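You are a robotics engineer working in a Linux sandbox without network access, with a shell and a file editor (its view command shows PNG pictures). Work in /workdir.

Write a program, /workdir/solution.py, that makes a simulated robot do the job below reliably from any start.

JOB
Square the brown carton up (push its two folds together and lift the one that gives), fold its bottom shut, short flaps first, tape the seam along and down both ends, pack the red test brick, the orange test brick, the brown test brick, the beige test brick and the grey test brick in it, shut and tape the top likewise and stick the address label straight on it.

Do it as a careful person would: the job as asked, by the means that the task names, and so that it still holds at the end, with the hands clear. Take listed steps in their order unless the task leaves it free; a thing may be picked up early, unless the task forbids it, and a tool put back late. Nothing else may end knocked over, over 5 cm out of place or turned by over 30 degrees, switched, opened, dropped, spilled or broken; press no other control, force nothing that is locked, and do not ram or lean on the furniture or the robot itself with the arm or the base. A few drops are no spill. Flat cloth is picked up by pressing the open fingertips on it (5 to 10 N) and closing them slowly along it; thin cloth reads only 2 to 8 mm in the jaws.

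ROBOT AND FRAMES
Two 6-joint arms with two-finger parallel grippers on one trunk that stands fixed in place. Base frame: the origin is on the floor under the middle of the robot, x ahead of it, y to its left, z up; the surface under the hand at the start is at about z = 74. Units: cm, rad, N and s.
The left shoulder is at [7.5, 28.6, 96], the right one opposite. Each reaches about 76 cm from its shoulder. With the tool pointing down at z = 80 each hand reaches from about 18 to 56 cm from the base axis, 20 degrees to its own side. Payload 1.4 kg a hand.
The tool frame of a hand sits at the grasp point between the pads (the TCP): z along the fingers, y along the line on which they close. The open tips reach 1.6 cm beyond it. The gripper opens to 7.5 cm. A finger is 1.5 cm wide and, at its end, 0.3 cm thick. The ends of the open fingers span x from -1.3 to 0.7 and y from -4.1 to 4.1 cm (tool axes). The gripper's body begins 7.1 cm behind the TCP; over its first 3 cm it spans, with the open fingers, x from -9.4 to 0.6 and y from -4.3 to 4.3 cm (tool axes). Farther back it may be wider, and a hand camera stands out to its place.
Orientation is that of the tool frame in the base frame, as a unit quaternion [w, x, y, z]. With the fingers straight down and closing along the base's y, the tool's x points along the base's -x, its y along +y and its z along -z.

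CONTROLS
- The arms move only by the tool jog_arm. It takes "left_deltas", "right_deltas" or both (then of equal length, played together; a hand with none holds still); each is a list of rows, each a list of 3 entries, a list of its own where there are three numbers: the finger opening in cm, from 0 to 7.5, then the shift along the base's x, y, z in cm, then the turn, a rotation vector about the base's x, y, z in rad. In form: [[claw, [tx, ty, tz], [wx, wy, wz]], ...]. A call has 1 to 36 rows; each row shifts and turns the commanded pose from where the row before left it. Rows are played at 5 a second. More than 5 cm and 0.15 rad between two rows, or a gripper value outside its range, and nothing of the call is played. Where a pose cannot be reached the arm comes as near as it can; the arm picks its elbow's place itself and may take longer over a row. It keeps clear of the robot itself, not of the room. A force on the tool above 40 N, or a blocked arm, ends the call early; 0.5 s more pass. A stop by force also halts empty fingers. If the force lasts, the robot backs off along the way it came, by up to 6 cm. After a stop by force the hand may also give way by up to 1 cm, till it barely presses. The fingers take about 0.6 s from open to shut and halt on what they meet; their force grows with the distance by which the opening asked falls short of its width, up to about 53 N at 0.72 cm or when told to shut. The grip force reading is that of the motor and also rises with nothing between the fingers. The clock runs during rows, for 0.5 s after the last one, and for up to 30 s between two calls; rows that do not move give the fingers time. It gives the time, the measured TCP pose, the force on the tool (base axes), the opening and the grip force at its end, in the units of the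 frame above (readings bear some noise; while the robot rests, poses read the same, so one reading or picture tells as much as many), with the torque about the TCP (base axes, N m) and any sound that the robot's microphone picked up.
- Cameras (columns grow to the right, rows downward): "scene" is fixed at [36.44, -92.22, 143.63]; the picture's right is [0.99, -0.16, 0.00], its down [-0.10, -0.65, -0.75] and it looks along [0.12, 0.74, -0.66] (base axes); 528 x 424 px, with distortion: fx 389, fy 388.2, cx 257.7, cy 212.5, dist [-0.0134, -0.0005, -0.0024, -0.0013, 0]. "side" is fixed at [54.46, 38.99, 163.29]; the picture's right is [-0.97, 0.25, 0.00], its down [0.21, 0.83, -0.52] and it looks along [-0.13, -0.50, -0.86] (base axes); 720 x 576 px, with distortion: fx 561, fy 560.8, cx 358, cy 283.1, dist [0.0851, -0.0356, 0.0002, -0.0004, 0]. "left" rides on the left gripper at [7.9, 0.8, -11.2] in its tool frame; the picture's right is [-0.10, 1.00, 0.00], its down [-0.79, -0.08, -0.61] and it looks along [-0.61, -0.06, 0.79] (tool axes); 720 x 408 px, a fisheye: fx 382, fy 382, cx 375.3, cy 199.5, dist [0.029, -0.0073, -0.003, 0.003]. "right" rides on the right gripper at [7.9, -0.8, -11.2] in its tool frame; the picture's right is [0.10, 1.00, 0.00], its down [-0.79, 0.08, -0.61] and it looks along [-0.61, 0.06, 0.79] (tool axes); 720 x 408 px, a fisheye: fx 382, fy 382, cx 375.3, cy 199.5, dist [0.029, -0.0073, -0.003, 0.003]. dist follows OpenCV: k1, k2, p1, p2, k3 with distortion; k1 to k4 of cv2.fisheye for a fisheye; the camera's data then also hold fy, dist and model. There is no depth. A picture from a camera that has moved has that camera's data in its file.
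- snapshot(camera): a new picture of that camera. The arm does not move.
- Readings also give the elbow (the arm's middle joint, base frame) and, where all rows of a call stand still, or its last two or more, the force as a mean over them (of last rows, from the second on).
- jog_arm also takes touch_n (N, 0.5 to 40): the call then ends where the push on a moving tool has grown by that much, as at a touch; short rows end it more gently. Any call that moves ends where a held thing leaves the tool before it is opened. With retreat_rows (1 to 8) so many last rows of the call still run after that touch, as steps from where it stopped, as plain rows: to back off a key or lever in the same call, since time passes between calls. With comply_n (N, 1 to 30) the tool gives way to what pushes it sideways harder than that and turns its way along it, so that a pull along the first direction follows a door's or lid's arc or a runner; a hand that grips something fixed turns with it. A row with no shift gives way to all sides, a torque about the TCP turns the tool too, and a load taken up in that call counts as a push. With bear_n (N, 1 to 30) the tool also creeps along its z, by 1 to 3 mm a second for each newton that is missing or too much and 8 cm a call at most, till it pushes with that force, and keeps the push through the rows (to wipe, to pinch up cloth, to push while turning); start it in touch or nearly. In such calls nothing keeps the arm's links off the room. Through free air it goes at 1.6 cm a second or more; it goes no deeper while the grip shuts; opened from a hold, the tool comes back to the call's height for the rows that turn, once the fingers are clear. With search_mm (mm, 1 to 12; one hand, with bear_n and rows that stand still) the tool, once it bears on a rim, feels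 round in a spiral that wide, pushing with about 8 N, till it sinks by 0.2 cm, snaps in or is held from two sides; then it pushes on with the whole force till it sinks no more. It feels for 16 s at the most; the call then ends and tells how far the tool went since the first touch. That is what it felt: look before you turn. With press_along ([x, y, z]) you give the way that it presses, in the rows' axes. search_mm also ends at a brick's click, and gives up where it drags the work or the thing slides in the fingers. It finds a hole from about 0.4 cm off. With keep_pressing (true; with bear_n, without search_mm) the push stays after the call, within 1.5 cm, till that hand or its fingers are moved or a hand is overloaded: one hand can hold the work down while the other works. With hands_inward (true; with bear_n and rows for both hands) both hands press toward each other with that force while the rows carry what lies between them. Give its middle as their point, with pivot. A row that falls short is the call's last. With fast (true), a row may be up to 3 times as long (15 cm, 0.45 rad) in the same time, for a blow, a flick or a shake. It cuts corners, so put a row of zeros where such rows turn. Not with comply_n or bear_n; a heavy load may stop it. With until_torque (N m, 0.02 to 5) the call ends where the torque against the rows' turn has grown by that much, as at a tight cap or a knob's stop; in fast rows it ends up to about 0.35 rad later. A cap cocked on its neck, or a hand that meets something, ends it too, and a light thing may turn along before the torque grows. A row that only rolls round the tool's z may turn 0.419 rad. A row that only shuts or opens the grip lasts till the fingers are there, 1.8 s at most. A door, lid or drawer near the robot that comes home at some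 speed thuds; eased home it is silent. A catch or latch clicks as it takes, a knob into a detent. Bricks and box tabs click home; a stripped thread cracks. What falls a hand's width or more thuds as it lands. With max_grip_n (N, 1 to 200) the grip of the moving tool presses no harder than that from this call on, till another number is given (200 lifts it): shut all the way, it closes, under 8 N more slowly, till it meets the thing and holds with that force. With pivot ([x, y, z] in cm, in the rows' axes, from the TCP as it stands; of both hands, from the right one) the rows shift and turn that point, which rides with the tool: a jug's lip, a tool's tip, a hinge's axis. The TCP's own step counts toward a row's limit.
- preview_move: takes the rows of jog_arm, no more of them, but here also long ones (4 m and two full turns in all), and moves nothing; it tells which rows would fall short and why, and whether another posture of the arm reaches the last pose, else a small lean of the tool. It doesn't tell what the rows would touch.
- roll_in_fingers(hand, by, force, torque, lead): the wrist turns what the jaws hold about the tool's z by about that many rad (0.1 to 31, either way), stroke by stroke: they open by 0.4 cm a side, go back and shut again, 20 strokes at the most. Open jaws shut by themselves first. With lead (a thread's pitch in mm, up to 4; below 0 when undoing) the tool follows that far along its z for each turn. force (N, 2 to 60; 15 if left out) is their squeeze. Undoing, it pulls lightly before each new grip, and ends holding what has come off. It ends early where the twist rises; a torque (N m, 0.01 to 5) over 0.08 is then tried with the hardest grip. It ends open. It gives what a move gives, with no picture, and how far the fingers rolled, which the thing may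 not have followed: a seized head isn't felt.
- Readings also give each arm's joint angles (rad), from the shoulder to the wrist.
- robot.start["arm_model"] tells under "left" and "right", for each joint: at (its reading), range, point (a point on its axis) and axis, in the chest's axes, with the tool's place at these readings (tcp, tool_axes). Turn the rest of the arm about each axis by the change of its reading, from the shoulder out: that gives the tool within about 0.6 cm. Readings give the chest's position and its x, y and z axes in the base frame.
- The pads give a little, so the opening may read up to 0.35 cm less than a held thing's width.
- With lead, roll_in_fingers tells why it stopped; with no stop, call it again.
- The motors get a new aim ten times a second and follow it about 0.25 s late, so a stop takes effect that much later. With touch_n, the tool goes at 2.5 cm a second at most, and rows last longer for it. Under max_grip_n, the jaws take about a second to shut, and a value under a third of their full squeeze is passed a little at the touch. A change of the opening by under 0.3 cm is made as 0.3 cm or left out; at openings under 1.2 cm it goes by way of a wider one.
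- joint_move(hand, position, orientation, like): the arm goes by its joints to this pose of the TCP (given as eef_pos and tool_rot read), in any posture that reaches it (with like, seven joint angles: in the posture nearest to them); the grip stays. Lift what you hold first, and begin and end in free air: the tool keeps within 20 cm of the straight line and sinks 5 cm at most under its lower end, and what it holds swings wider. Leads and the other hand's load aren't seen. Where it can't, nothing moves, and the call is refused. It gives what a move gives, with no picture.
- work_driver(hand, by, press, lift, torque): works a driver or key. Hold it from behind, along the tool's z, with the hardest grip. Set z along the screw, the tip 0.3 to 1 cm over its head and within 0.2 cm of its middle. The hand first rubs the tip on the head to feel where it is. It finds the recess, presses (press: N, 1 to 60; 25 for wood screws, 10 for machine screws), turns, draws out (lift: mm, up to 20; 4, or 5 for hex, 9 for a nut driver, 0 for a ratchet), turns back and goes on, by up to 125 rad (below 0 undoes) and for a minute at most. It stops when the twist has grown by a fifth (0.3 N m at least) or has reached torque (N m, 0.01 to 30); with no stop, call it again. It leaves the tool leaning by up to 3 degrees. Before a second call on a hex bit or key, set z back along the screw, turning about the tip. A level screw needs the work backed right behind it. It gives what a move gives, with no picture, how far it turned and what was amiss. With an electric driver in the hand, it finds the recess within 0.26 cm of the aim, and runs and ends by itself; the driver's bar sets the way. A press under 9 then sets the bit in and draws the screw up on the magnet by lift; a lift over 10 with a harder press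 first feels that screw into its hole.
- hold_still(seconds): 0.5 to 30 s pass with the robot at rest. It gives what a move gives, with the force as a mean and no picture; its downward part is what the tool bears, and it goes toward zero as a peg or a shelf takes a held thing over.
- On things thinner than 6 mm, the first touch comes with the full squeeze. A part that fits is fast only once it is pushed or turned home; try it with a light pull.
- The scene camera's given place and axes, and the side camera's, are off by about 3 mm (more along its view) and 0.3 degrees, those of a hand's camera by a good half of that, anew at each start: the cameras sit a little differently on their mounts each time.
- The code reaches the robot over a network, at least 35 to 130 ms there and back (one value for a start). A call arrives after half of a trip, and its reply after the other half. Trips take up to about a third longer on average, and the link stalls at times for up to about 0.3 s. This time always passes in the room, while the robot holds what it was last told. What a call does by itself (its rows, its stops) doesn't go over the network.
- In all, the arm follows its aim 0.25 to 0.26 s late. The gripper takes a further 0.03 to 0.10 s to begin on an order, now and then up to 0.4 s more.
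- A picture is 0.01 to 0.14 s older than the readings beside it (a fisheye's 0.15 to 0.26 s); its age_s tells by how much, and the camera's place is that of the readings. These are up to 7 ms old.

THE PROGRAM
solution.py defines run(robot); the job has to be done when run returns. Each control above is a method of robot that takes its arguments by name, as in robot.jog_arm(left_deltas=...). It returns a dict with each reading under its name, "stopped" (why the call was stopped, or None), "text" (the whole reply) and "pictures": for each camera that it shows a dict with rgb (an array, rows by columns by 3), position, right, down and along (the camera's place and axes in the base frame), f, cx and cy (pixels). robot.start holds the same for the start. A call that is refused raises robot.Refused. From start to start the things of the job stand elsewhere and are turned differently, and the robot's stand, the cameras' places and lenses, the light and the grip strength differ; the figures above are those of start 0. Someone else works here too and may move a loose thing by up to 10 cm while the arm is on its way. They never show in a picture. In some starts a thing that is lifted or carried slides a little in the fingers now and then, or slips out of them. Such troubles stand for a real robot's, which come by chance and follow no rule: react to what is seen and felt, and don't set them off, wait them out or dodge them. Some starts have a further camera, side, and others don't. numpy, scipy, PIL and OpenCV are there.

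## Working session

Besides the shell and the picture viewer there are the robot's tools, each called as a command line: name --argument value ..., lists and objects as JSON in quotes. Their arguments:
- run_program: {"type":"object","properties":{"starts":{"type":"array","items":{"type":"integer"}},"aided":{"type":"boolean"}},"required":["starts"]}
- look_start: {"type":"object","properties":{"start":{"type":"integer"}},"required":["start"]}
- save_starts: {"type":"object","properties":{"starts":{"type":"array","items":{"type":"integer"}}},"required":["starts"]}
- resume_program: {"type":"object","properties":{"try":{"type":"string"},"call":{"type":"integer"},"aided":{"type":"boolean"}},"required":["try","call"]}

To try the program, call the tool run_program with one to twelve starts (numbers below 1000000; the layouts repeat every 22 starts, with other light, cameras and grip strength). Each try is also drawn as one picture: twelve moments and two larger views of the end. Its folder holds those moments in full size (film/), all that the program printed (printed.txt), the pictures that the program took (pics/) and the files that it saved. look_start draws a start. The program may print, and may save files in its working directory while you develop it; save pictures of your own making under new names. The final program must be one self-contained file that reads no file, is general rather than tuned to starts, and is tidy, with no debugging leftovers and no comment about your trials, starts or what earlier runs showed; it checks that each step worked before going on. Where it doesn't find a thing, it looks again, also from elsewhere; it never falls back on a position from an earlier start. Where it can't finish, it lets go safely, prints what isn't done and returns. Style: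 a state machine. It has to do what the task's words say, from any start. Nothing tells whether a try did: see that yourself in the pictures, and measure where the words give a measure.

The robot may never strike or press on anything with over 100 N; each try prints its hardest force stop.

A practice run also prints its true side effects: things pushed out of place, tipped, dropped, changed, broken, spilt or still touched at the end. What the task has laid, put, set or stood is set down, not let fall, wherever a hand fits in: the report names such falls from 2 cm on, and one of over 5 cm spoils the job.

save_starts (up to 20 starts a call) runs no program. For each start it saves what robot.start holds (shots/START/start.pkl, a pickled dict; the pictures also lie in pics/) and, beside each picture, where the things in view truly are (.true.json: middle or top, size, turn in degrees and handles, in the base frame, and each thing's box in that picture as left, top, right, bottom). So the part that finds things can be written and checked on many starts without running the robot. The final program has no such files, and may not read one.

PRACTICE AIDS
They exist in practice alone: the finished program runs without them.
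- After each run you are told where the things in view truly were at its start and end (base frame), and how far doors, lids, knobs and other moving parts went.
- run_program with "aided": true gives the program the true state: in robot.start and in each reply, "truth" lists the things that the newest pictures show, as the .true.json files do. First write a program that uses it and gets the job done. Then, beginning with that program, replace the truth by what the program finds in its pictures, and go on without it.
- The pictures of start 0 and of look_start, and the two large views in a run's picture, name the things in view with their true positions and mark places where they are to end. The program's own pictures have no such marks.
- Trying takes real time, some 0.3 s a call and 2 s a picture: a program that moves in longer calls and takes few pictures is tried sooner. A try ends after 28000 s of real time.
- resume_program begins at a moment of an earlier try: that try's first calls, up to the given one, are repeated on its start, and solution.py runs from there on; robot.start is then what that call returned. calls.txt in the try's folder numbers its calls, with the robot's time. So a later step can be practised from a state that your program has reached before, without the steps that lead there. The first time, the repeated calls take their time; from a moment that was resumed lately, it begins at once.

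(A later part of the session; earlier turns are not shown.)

View /workdir/tmp/ortho.png

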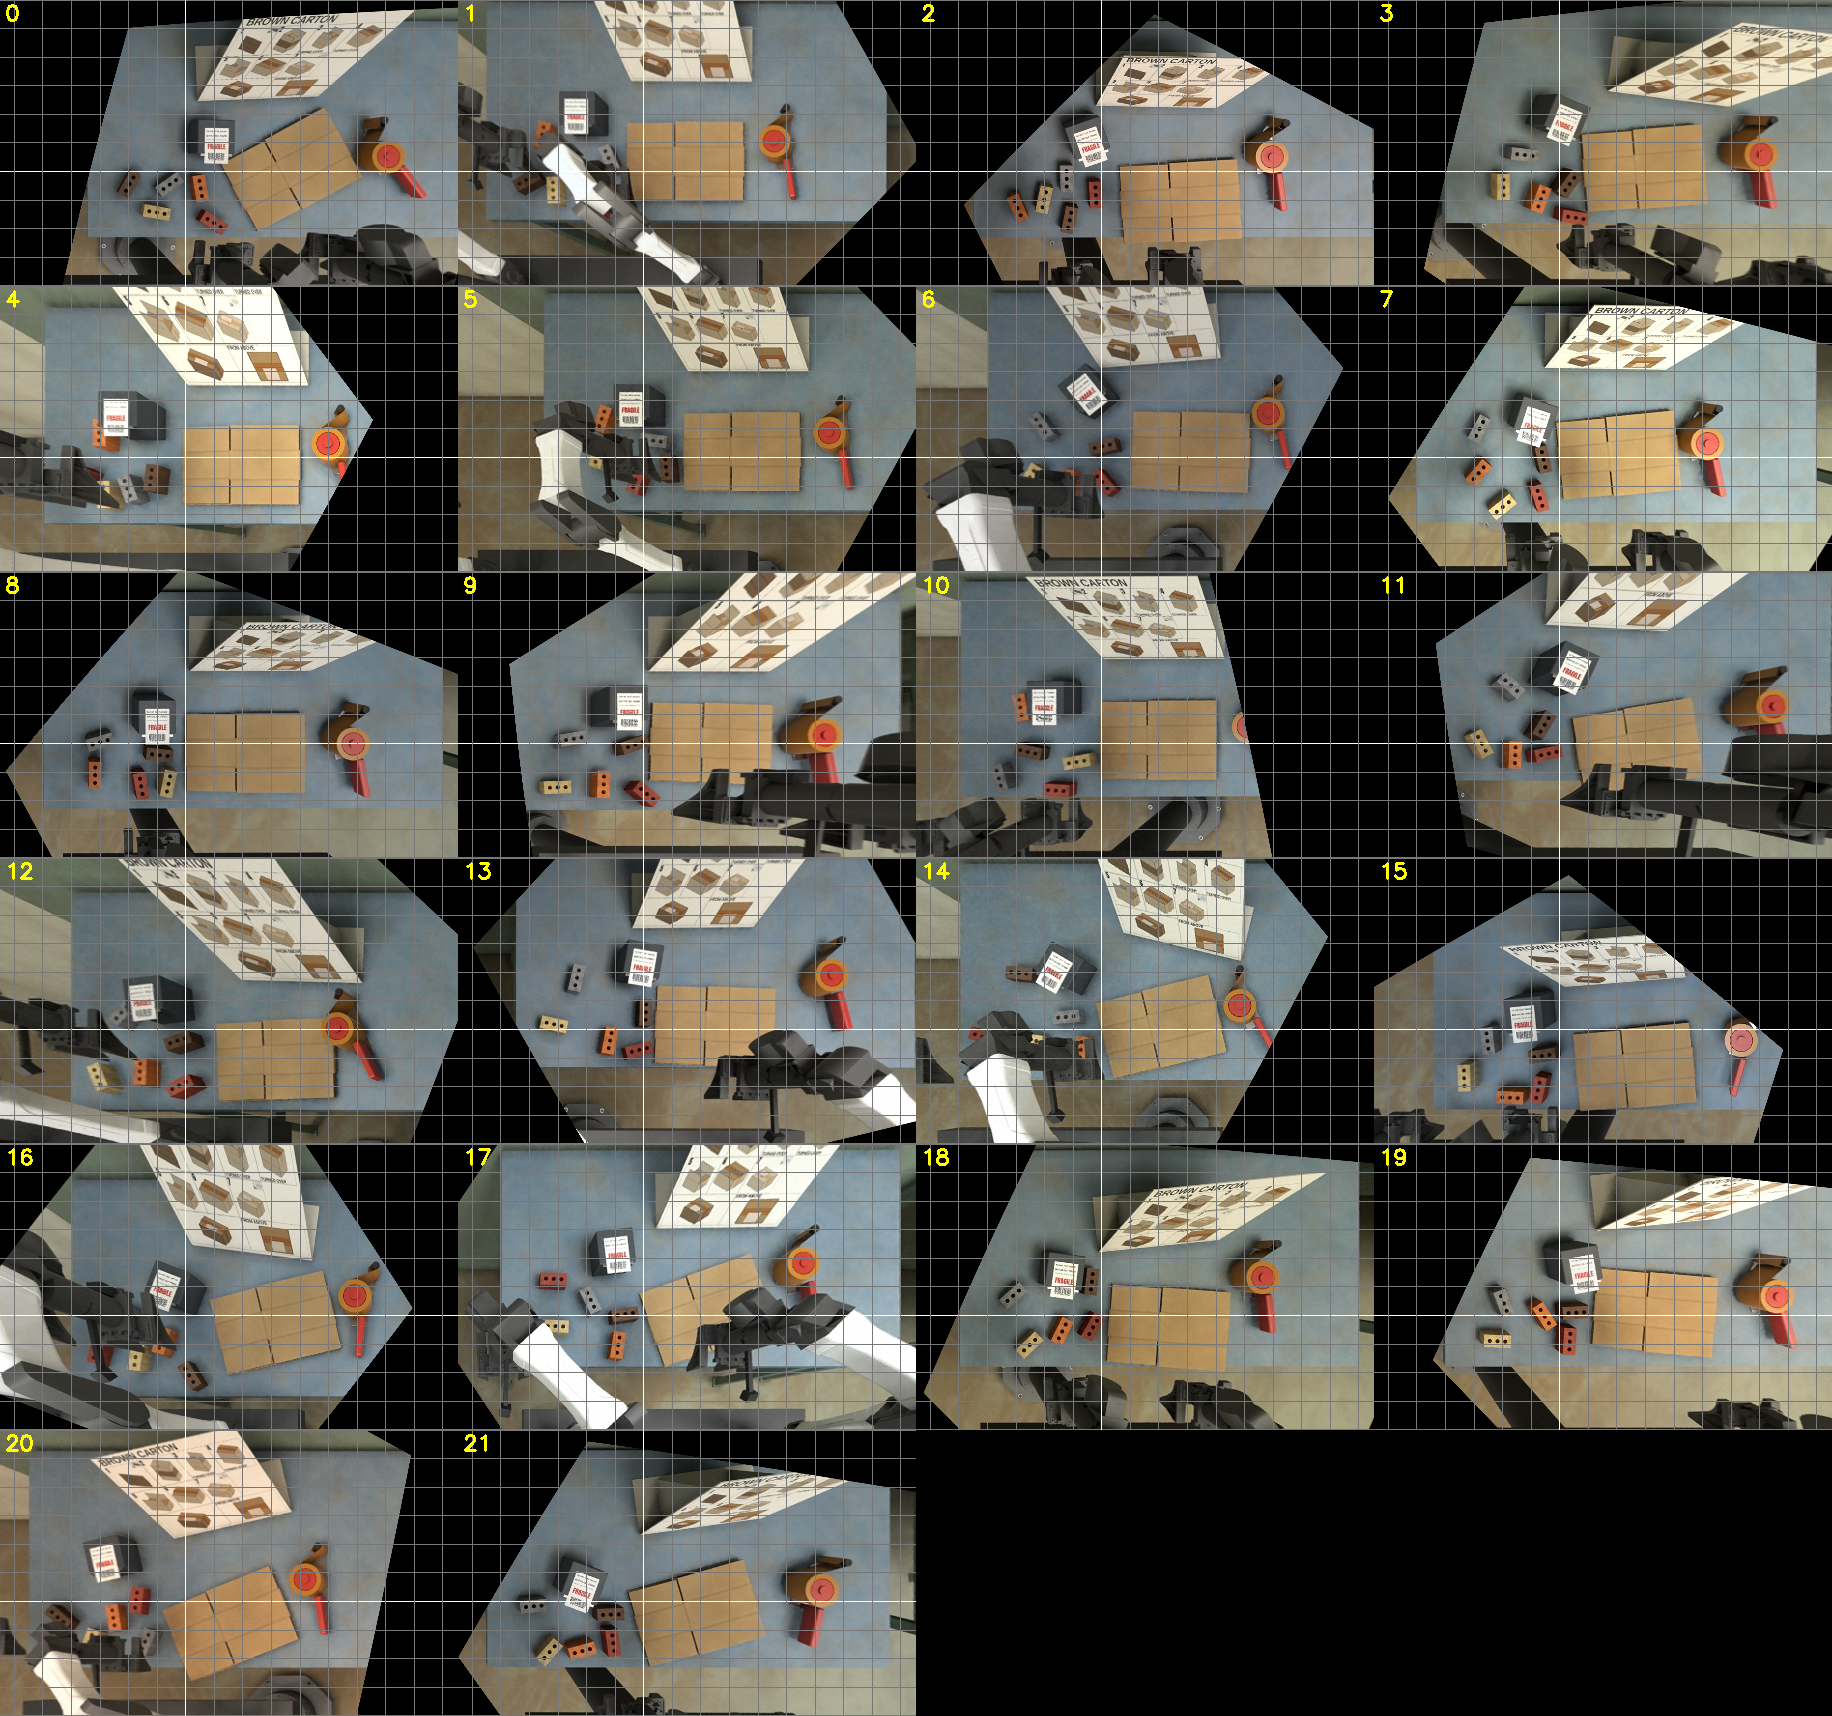

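```bash
cd /workdir; cat > solution.py <<'E'
import numpy as np, os, time
from scipy.spatial.transform import Rotation as Rot
def quat2R(q): return Rot.from_quat([q[1],q[2],q[3],q[0]]).as_matrix()
def frame(z,xhint):
    z=np.array(z,float); z/=np.linalg.norm(z); x=np.array(xhint,float); x-=z*(x@z); x/=np.linalg.norm(x); return np.c_[x,np.cross(z,x),z]
def run(robot):
    print(os.getcwd(), os.listdir('.'), os.path.exists('/workdir/dev'))
    print([a for a in dir(robot) if not a.startswith('_')])
    st=robot.start
    cmd={h:[np.array(st[h+'_eef_pos']),quat2R(st[h+'_tool_rot'])] for h in ('left','right')}
    def go(h,p,R,g=7.5,**kw):
        p=np.array(p,float); dp=p-cmd[h][0]; dr=Rot.from_matrix(R@cmd[h][1].T).as_rotvec()
        n=int(max(1,np.ceil(np.linalg.norm(dp)/3),np.ceil(np.linalg.norm(dr)/.12)))
        rows=[[g,(dp/n).tolist(),(dr/n).tolist()]]*n+[[g,[0,0,0],[0,0,0]]]*2
        t=time.time()
        r=robot.jog_arm(**{h+'_deltas':rows},**kw)
        cmd[h]=[p,R]
        print('GO',h,p,'err',np.round(np.array(r[h+'_eef_pos'])-p,2),np.round(np.degrees(Rot.from_matrix(quat2R(r[h+'_tool_rot'])@R.T).as_rotvec()),1),r['stopped'],list(r['pictures'].keys()),round(time.time()-t,2))
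        return r
    r=go('right',[40,-20,102],frame([1,0,-.3],[0,0,-1]))
    print(r['text']); print({k:v for k,v in r.items() if k not in('text','pictures')})
    r=robot.snapshot(camera='right'); print(r['text'], r.keys())
    go('right',[58,-20,100],frame([1,0,-.3],[0,0,-1])); robot.snapshot(camera='right')
    go('right',[62,-10,100],frame([1,0,-.3],[0,0,-1])); robot.snapshot(camera='right')
    go('right',[62,-30,100],frame([1,0,-.3],[0,0,-1])); robot.snapshot(camera='right')
    go('right',[62,-20,90],frame([1,0,-.5],[0,0,-1])); robot.snapshot(camera='right')
    go('right',[50,-40,98],frame([0.3,0,-1],[-1,0,0])); robot.snapshot(camera='right')
    go('right',[54,-52,90],frame([0,0,-1],[-1,0,0])); robot.snapshot(camera='right')
    go('right',[45,-52,88],frame([0,0,-1],[-1,0,0])); robot.snapshot(camera='right')
    go('right',[55,-44,85],frame([0,-.8,-1],[0,1,0])); robot.snapshot(camera='right')
    go('right',[60,-44,85],frame([0,-.8,-1],[0,1,0])); robot.snapshot(camera='right')
    robot.snapshot(camera='scene');robot.snapshot(camera='side')
    go('right',[50,-52,92],frame([0,0,-1],[-1,0,0]))
    go('right',[55,-60,87],frame([0,.5,-1],[0,-1,0])); robot.snapshot(camera='right')
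    go('right',[50,-52,95],frame([0,0,-1],[-1,0,0]))
    go('left',[48,13,90],frame([.6,0,-1],[-1,0,0])); robot.snapshot(camera='left')
    go('left',[48,13,84],frame([1,0,-.6],[-1,0,0])); robot.snapshot(camera='left')
E
```

```text
(no output)
```

run_program --starts '[4]' --aided true

```text
start 4: the program ran to its end; ended at 39 s after 30 calls; force stops 0; side effects: none; picture: runs/003_start4/film.png
truly, at the start (base frame, cm): brown carton middle [47.0, -11.5, 74.2], turned -90.0 degrees; test brick middle [41.1, 32.6, 75.6], turned -29.0 degrees; brown carton inside top [42.5, -11.5, 82.8], turned -90.0 degrees; test brick middle [56.7, 25.4, 75.6], turned 179.0 degrees; test brick middle [41.7, 8.1, 75.6], turned 173.0 degrees; test brick middle [36.0, 24.0, 75.6], turned 2.0 degrees; test brick middle [38.1, 16.0, 75.6], turned 20.0 degrees; address label middle [58.5, 13.0, 81.5], turned -90.0 degrees; brown carton left bottom flap middle [38.0, -8.0, 74.9], turned to 0.0 degrees (shut 90.0, open 0.0); brown carton front bottom flap middle [37.6, -11.5, 74.2], turned to 0.0 degrees (shut 90.0, open 0.0); brown carton left wall middle [47.0, -8.0, 74.9], turned to 2.0 degrees (shut 90.0, open 0.0); brown carton back bottom flap middle [37.6, -28.5, 75.2], turned to 0.0 degrees (shut 90.0, open 0.0); brown carton right bottom flap middle [38.0, -32.0, 74.5], turned to -0.0 degrees (shut 90.0, open 0.0); brown carton left top flap middle [56.0, -8.0, 74.9], turned to 0.0 degrees (shut 90.0, open 0.0); brown carton back wall middle [47.0, -28.5, 75.2], turned to 178.0 degrees (shut 90.0, open 0.0); label feeder middle [61.1, 13.0, 77.7], turned -90.0 degrees
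truly, at the end (base frame, cm): brown carton middle [47.0, -11.5, 74.2], turned -90.0 degrees; test brick middle [41.1, 32.6, 75.6], turned -29.0 degrees; brown carton inside top [42.5, -11.5, 82.8], turned -90.0 degrees; test brick middle [56.7, 25.4, 75.6], turned 179.0 degrees; test brick middle [41.7, 8.1, 75.6], turned 173.0 degrees; test brick middle [36.0, 24.0, 75.6], turned 2.0 degrees; test brick middle [38.1, 16.0, 75.6], turned 20.0 degrees; address label middle [58.5, 13.0, 81.5], turned -90.0 degrees; label feeder middle [61.1, 13.0, 77.7], turned -90.0 degrees; brown carton left wall middle [47.0, -8.0, 74.9], turned to 2.0 degrees (shut 90.0, open 0.0); brown carton left top flap middle [56.0, -8.0, 74.9], turned to 0.0 degrees (shut 90.0, open 0.0); brown carton left bottom flap middle [38.0, -8.0, 74.9], turned to 0.0 degrees (shut 90.0, open 0.0); red tape gun middle [48.4, -53.6, 76.9], turned 10.0 degrees; brown carton right wall middle [47.0, -32.0, 74.5], turned to 2.0 degrees (shut 90.0, open 0.0); brown carton front top flap middle [56.4, -11.5, 74.2], turned to 0.0 degrees (shut 90.0, open 0.0); brown carton right bottom flap middle [38.0, -32.0, 74.5], turned to -0.0 degrees (shut 90.0, open 0.0)
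truly, parts that move: brown carton left bottom flap turns from 90 (shut) to 0 (open) degrees: 0 at the start, 0 to 0 on the way, 0 at the end; brown carton front bottom flap turns from 90 (shut) to 0 (open) degrees: 0 at the start, 0 to 0 on the way, 0 at the end; brown carton left wall turns from 90 (shut) to 0 (open) degrees: 2 at the start, 2 to 2 on the way, 2 at the end; brown carton back bottom flap turns from 90 (shut) to 0 (open) degrees: 0 at the start, 0 to 0 on the way, 0 at the end; brown carton right bottom flap turns from 90 (shut) to 0 (open) degrees: -0 at the start, -0 to -0 on the way, -0 at the end; brown carton left top flap turns from 90 (shut) to 0 (open) degrees: 0 at the start, 0 to 0 on the way, 0 at the end; brown carton back wall turns from 90 (shut) to 0 (open) degrees: 178 at the start, 178 to 178 on the way, 178 at the end; brown carton right wall turns from 90 (shut) to 0 (open) degrees: 2 at the start, 2 to 2 on the way, 2 at the end
], 'pivot': [47.0, -40.5, 75.0], 'now': 178.0, 'shut_open': [90.0, 0.0]}, {'name': 'brown carton front bottom flap', 'centre': [37.6, -11.5, 74.2], 'handles': [[34.1, -7.6, 74.2]], 'moves': 'turns', 'axis': [0.0, 1.0, 0.0], 'pivot': [41.9, -11.5, 74.2], 'now': 0.0, 'shut_open': [90.0, 0.0]}, {'name': 'brown carton left bottom flap', 'centre': [38.0, -8.0, 74.9], 'handles': [[34.5, -10.7, 75.0]], 'moves': 'turns', 'axis': [0.0, -1.0, 0.03], 'pivot': [42.3, -8.0, 74.9], 'now': 0.0, 'shut_open': [90.0, 0.0]}, {'name': 'brown carton right bottom flap', 'centre': [38.0, -32.0, 74.5], 'handles': [[34.5, -29.3, 74.4]], 'moves': 'turns', 'axis': [0.0, 1.0, -0.03], 'pivot': [42.3, -32.0, 74.5], 'now': -0.0, 'shut_open': [90.0, 0.0]}, {'name': 'brown carton left wall', 'centre': [47.0, -8.0, 74.9], 'moves': 'turns', 'axis':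 [-1.0, 0.0, 0.0], 'pivot': [47.0, -16.5, 75.0], 'now': 2.0, 'shut_open': [90.0, 0.0]}, {'name': 'brown carton right wall', 'centre': [47.0, -32.0, 74.5], 'moves': 'turns', 'axis': [-1.0, 0.0, 0.0], 'pivot': [47.0, -23.5, 74.3], 'now': 2.0, 'shut_open': [90.0, 0.0]}, {'name': 'brown carton back top flap', 'centre': [56.4, -28.5, 75.2], 'handles': [[59.9, -28.5, 75.2]], 'moves': 'turns', 'axis': [0.0, 1.0, 0.0], 'pivot': [52.1, -28.5, 75.2], 'now': 0.0, 'shut_open': [90.0, 0.0]}]}
taken dict_keys(['stopped', 'text', 'taken', 'truth', 'pictures'])
GO right [ 58. -20. 100.] err [-0.45  0.04  0.2 ] [ 0.4 -0.2 -0.3] None [] 1.91
GO right [ 62. -10. 100.] err [-0.21 -0.18  0.47] [ 0.  -0.6  0.3] None [] 1.64
GO right [ 62. -30. 100.] err [ 0.06 -0.02 -0.89] [ 0.2  1.3 -0.4] None [] 2.03
GO right [ 62. -20.  90.] err [-0.35 -0.17  0.18] [-0.1 -0.3  0.1] None [] 1.51
GO right [ 50. -40.  98.] err [-0.08 -0.1   0.3 ] [-0.3 -0.5 -0.2] None [] 2.01
GO right [ 54. -52.  90.] err [-0.04  6.67  6.08] [ -2.  -17.4  -0.1] None [] 1.24
GO right [ 45. -52.  88.] err [-2.35  7.03  4.52] [-0.1 -9.8 -0.5] None [] 1.64
GO right [ 55. -44.  85.] err [-2.43  7.11  5.05] [-9.9 -0.7 -0.2] None [] 3.46
GO right [ 60. -44.  85.] err [-1.77  7.32  5.51] [-9.6 -6.5 -0.7] None [] 0.83
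GO right [ 50. -52.  92.] err [-3.9   7.36  4.94] [ -0.5 -10.9  -0.3] None [] 2.87
GO right [ 55. -60.  87.] err [-5.61 10.68  7.14] [ -0.4   3.2 -42.1] None [] 1.89
GO right [ 50. -52.  95.] err [-4.69  9.1   5.01] [ -7.2  -7.4 -21.5] None [] 2.03
GO left [48. 13. 90.] err [-0.6   0.21  0.16] [ 0.1  0.7 -0.2] None [] 1.9
GO left [48. 13. 84.] err [ 0.29 -0.13  0.68] [-0.8 -0.5  0.2] None [] 1.97
```

```bash
cd /workdir; ls -R runs/003_start4 | head -70; cat runs/003_start4/printed.txt | cut -c1-900 | head -60; cat runs/003_start4/calls.txt | cut -c1-200
```

```text
runs/003_start4:
calls.txt
film
film.png
pics
printed.txt
solution.py

runs/003_start4/film:
00_0s.png
01_6s.png
02_6s.png
03_13s.png
04_19s.png
05_24s.png
06_24s.png
07_25s.png
08_31s.png
09_37s.png
10_37s.png
11_39s.png

runs/003_start4/pics:
000_left.json
000_left.png
000_right.json
000_right.png
000_scene.json
000_scene.png
000_side.json
000_side.png
002_right.json
002_right.png
005_right.json
005_right.png
007_right.json
007_right.png
009_right.json
009_right.png
012_right.json
012_right.png
014_right.json
014_right.png
016_right.json
016_right.png
019_right.json
019_right.png
021_right.json
021_right.png
024_right.json
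024_right.png
025_scene.json
025_scene.png
026_side.json
026_side.png
030_right.json
030_right.png
034_left.json
034_left.png
036_left.json
036_left.png
/workdir/runs/003_start4 ['.link', 'solution.py', 'printed.txt', 'pics'] True
['Refused', 'start']
GO right [ 40. -20. 102.] err [ 0.02  0.   -0.11] [-0.   0.7 -0.2] None [] 2.51
time: 3.2
left_eef_pos: [30.7, 25.21, 95.54]
left_tool_rot: [0.005, 0.0, 1.0, 0.003]
left_wrist_force: [-0.2, -1.0, -1.1]
left_mean force: [0.04, -0.18, 0.45]
left_moment: [0.01, 0.01, 0.0]
left_grip_width: 7.5
left_grip_force: 0.1
left_joint angles: [0.168, 0.082, 0.0, 1.834, 1.215, 1.58, 0.168]
left_elbow: [10.1, 29.31, 122.28]
right_eef_pos: [40.02, -20.0, 101.89]
right_tool_rot: [0.592, 0.001, 0.806, -0.001]
right_wrist_force: [1.9, 2.0, 1.3]
right_mean force: [3.17, 3.08, 2.02]
right_moment: [-0.03, 0.06, -0.04]
right_grip_width: 7.5
right_grip_force: 0.1
right_joint angles: [0.478, -0.45, 0.0, 2.512, -0.148, 2.03, 0.155]
right_elbow: [-2.39, -34.41, 119.81]
right joints allow a turn about the tool's z of: [1.92, -2.269]
chest position: [0.01, 0.01, 96.0]
chest axes: [[1.0, 0.0, 0.0], [0.0, 1.0, 0.0], [0.0, 0.0, 1.0]]
{'stopped': None, 'time': 3.2, 'left_eef_pos': [30.7, 25.21, 95.54], 'left_tool_rot': [0.005, 0.0, 1.0, 0.003], 'left_wrist_force': [-0.2, -1.0, -1.1], 'left_mean force': [0.04, -0.18, 0.45], 'left_moment': [0.01, 0.01, 0.0], 'left_grip_width': 7.5, 'left_grip_force': 0.1, 'left_joint angles': [0.168, 0.082, 0.0, 1.834, 1.215, 1.58, 0.168], 'left_elbow': [10.1, 29.31, 122.28], 'right_eef_pos': [40.02, -20.0, 101.89], 'right_tool_rot': [0.592, 0.001, 0.806, -0.001], 'right_wrist_force': [1.9, 2.0, 1.3], 'right_mean force': [3.17, 3.08, 2.02], 'right_moment': [-0.03, 0.06, -0.04], 'right_grip_width': 7.5, 'right_grip_force': 0.1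, 'right_joint angles': [0.478, -0.45, 0.0, 2.512, -0.148, 2.03, 0.155], 'right_elbow': [-2.39, -34.41, 119.81], "right joints allow a turn about the tool's z of": [1.92, -2.269], 'chest position': [0.01, 0.01, 96.0], 'chest axes': [[1.0, 0.0, 0.0], [0.0, 1.0, 0.0],
taken dict_keys(['stopped', 'text', 'taken', 'truth', 'pictures'])
GO right [ 58. -20. 100.] err [-0.45  0.04  0.2 ] [ 0.4 -0.2 -0.3] None [] 1.91
GO right [ 62. -10. 100.] err [-0.21 -0.18  0.47] [ 0.  -0.6  0.3] None [] 1.64
GO right [ 62. -30. 100.] err [ 0.06 -0.02 -0.89] [ 0.2  1.3 -0.4] None [] 2.03
GO right [ 62. -20.  90.] err [-0.35 -0.17  0.18] [-0.1 -0.3  0.1] None [] 1.51
GO right [ 50. -40.  98.] err [-0.08 -0.1   0.3 ] [-0.3 -0.5 -0.2] None [] 2.01
GO right [ 54. -52.  90.] err [-0.04  6.67  6.08] [ -2.  -17.4  -0.1] None [] 1.24
GO right [ 45. -52.  88.] err [-2.35  7.03  4.52] [-0.1 -9.8 -0.5] None [] 1.64
GO right [ 55. -44.  85.] err [-2.43  7.11  5.05] [-9.9 -0.7 -0.2] None [] 3.46
GO right [ 60. -44.  85.] err [-1.77  7.32  5.51] [-9.6 -6.5 -0.7] None [] 0.83
GO right [ 50. -52.  92.] err [-3.9   7.36  4.94] [ -0.5 -10.9  -0.3] None [] 2.87
GO right [ 55. -60.  87.] err [-5.61 10.68  7.14] [ -0.4   3.2 -42.1] None [] 1.89
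GO right [ 50. -52.  95.] err [-4.69  9.1   5.01] [ -7.2  -7.4 -21.5] None [] 2.03
GO left [48. 13. 90.] err [-0.6   0.21  0.16] [ 0.1  0.7 -0.2] None [] 1.9
GO left [48. 13. 84.] err [ 0.29 -0.13  0.68] [-0.8 -0.5  0.2] None [] 1.97
1 3.2 s jog_arm
2 3.4 s snapshot
3 5.8 s jog_arm
4 5.9 s snapshot
5 7.8 s jog_arm
6 7.9 s snapshot
7 10.3 s jog_arm
8 10.5 s snapshot
9 12.5 s jog_arm
10 12.6 s snapshot
11 15.6 s jog_arm
12 15.7 s snapshot
13 17.0 s jog_arm
14 17.1 s snapshot
15 18.9 s jog_arm
16 19.1 s snapshot
17 23.1 s jog_arm
18 23.2 s snapshot
19 24.3 s jog_arm
20 24.4 s snapshot
21 24.6 s snapshot
22 24.7 s snapshot
23 28.8 s jog_arm
24 31.0 s jog_arm
25 31.1 s snapshot
26 34.1 s jog_arm
27 36.8 s jog_arm
28 36.9 s snapshot
29 38.9 s jog_arm
30 39.1 s snapshot
```

View /workdir/runs/003_start4/film.png

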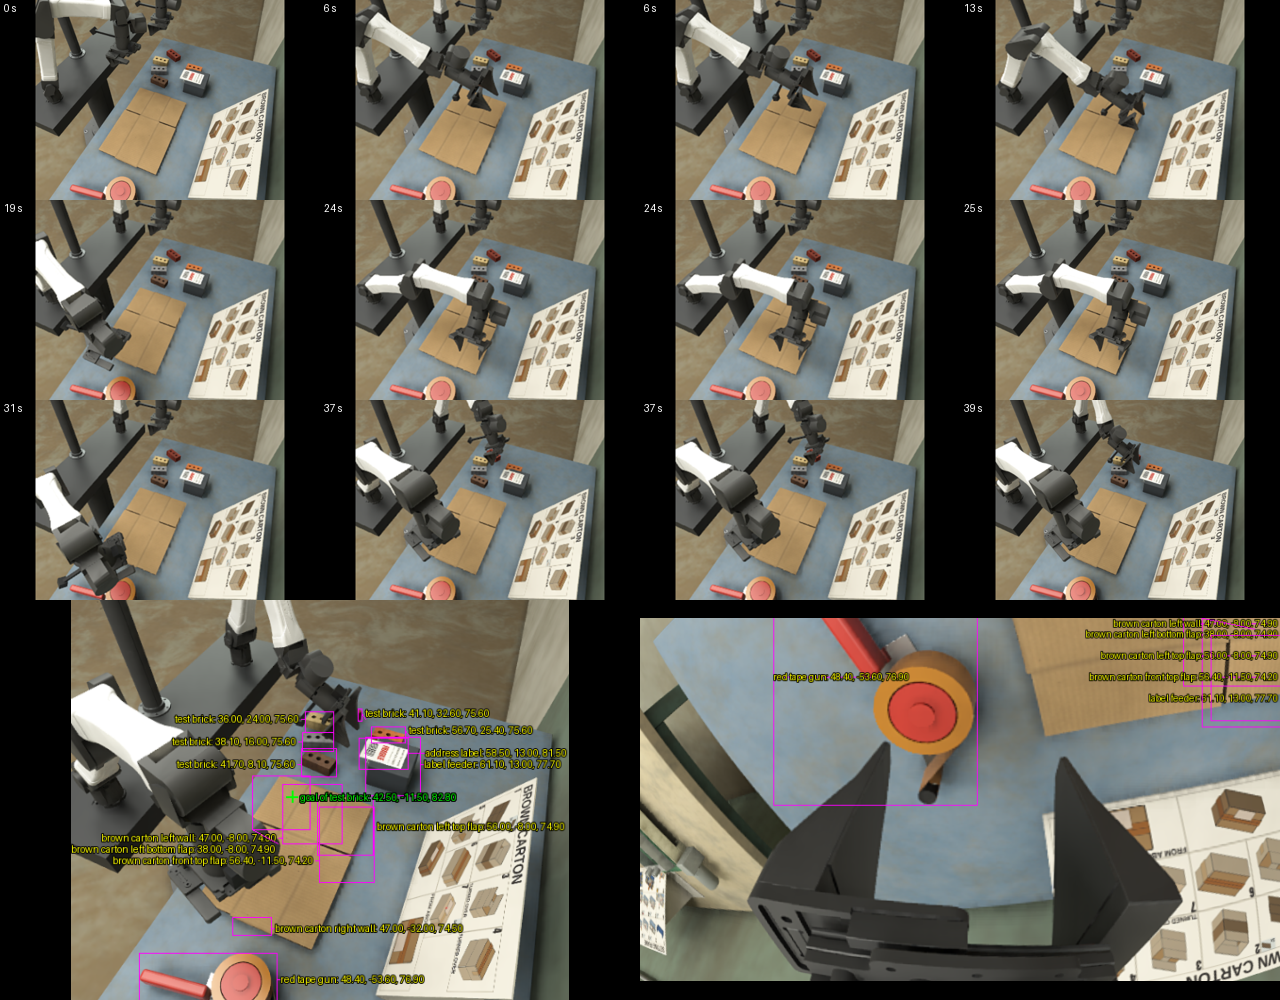

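```bash
cd /workdir; cat > dev/sheet.py <<'E'
import sys,glob,os
from PIL import Image, ImageDraw
def sheet(files,out,cols=3,w=660,rot=False):
    ims=[]
    for f in files:
        im=Image.open(f).convert('RGB')
        if rot and ('left' in f or 'right' in f): im=im.rotate(180)
        im=im.resize((w,int(im.height*w/im.width)),Image.LANCZOS)
        d=ImageDraw.Draw(im); d.rectangle((0,0,110,13),fill=(0,0,0)); d.text((2,1),os.path.basename(f)[:-4],fill=(255,255,0)); ims.append(im)
    rows=[ims[i:i+cols] for i in range(0,len(ims),cols)]
    H=sum(max(i.height for i in r) for r in rows); sh=Image.new('RGB',(w*cols,H)); y=0
    for r in rows:
        for k,i in enumerate(r): sh.paste(i,(k*w,y))
        y+=max(i.height for i in r)
    sh.save(out)
if __name__=='__main__':
    import argparse
    a=argparse.ArgumentParser(); a.add_argument('files',nargs='+'); a.add_argument('-o',default='/workdir/tmp/s.png'); a.add_argument('-c',type=int,default=3); a.add_argument('-w',type=int,default=560); a.add_argument('-r',action='store_true')
    a=a.parse_args(); sheet(a.files,a.o,a.c,a.w,a.r)
E
P=runs/003_start4/pics; python3 dev/sheet.py -r -c 2 -w 1000 $P/002_right.png $P/005_right.png $P/007_right.png $P/009_right.png $P/012_right.png $P/036_left.png; python3 dev/sheet.py -r -c 2 -w 900 -o tmp/s2.png $P/016_right.png $P/019_right.png $P/021_right.png $P/024_right.png $P/030_right.png $P/026_side.png
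```

```text
(no output)
```

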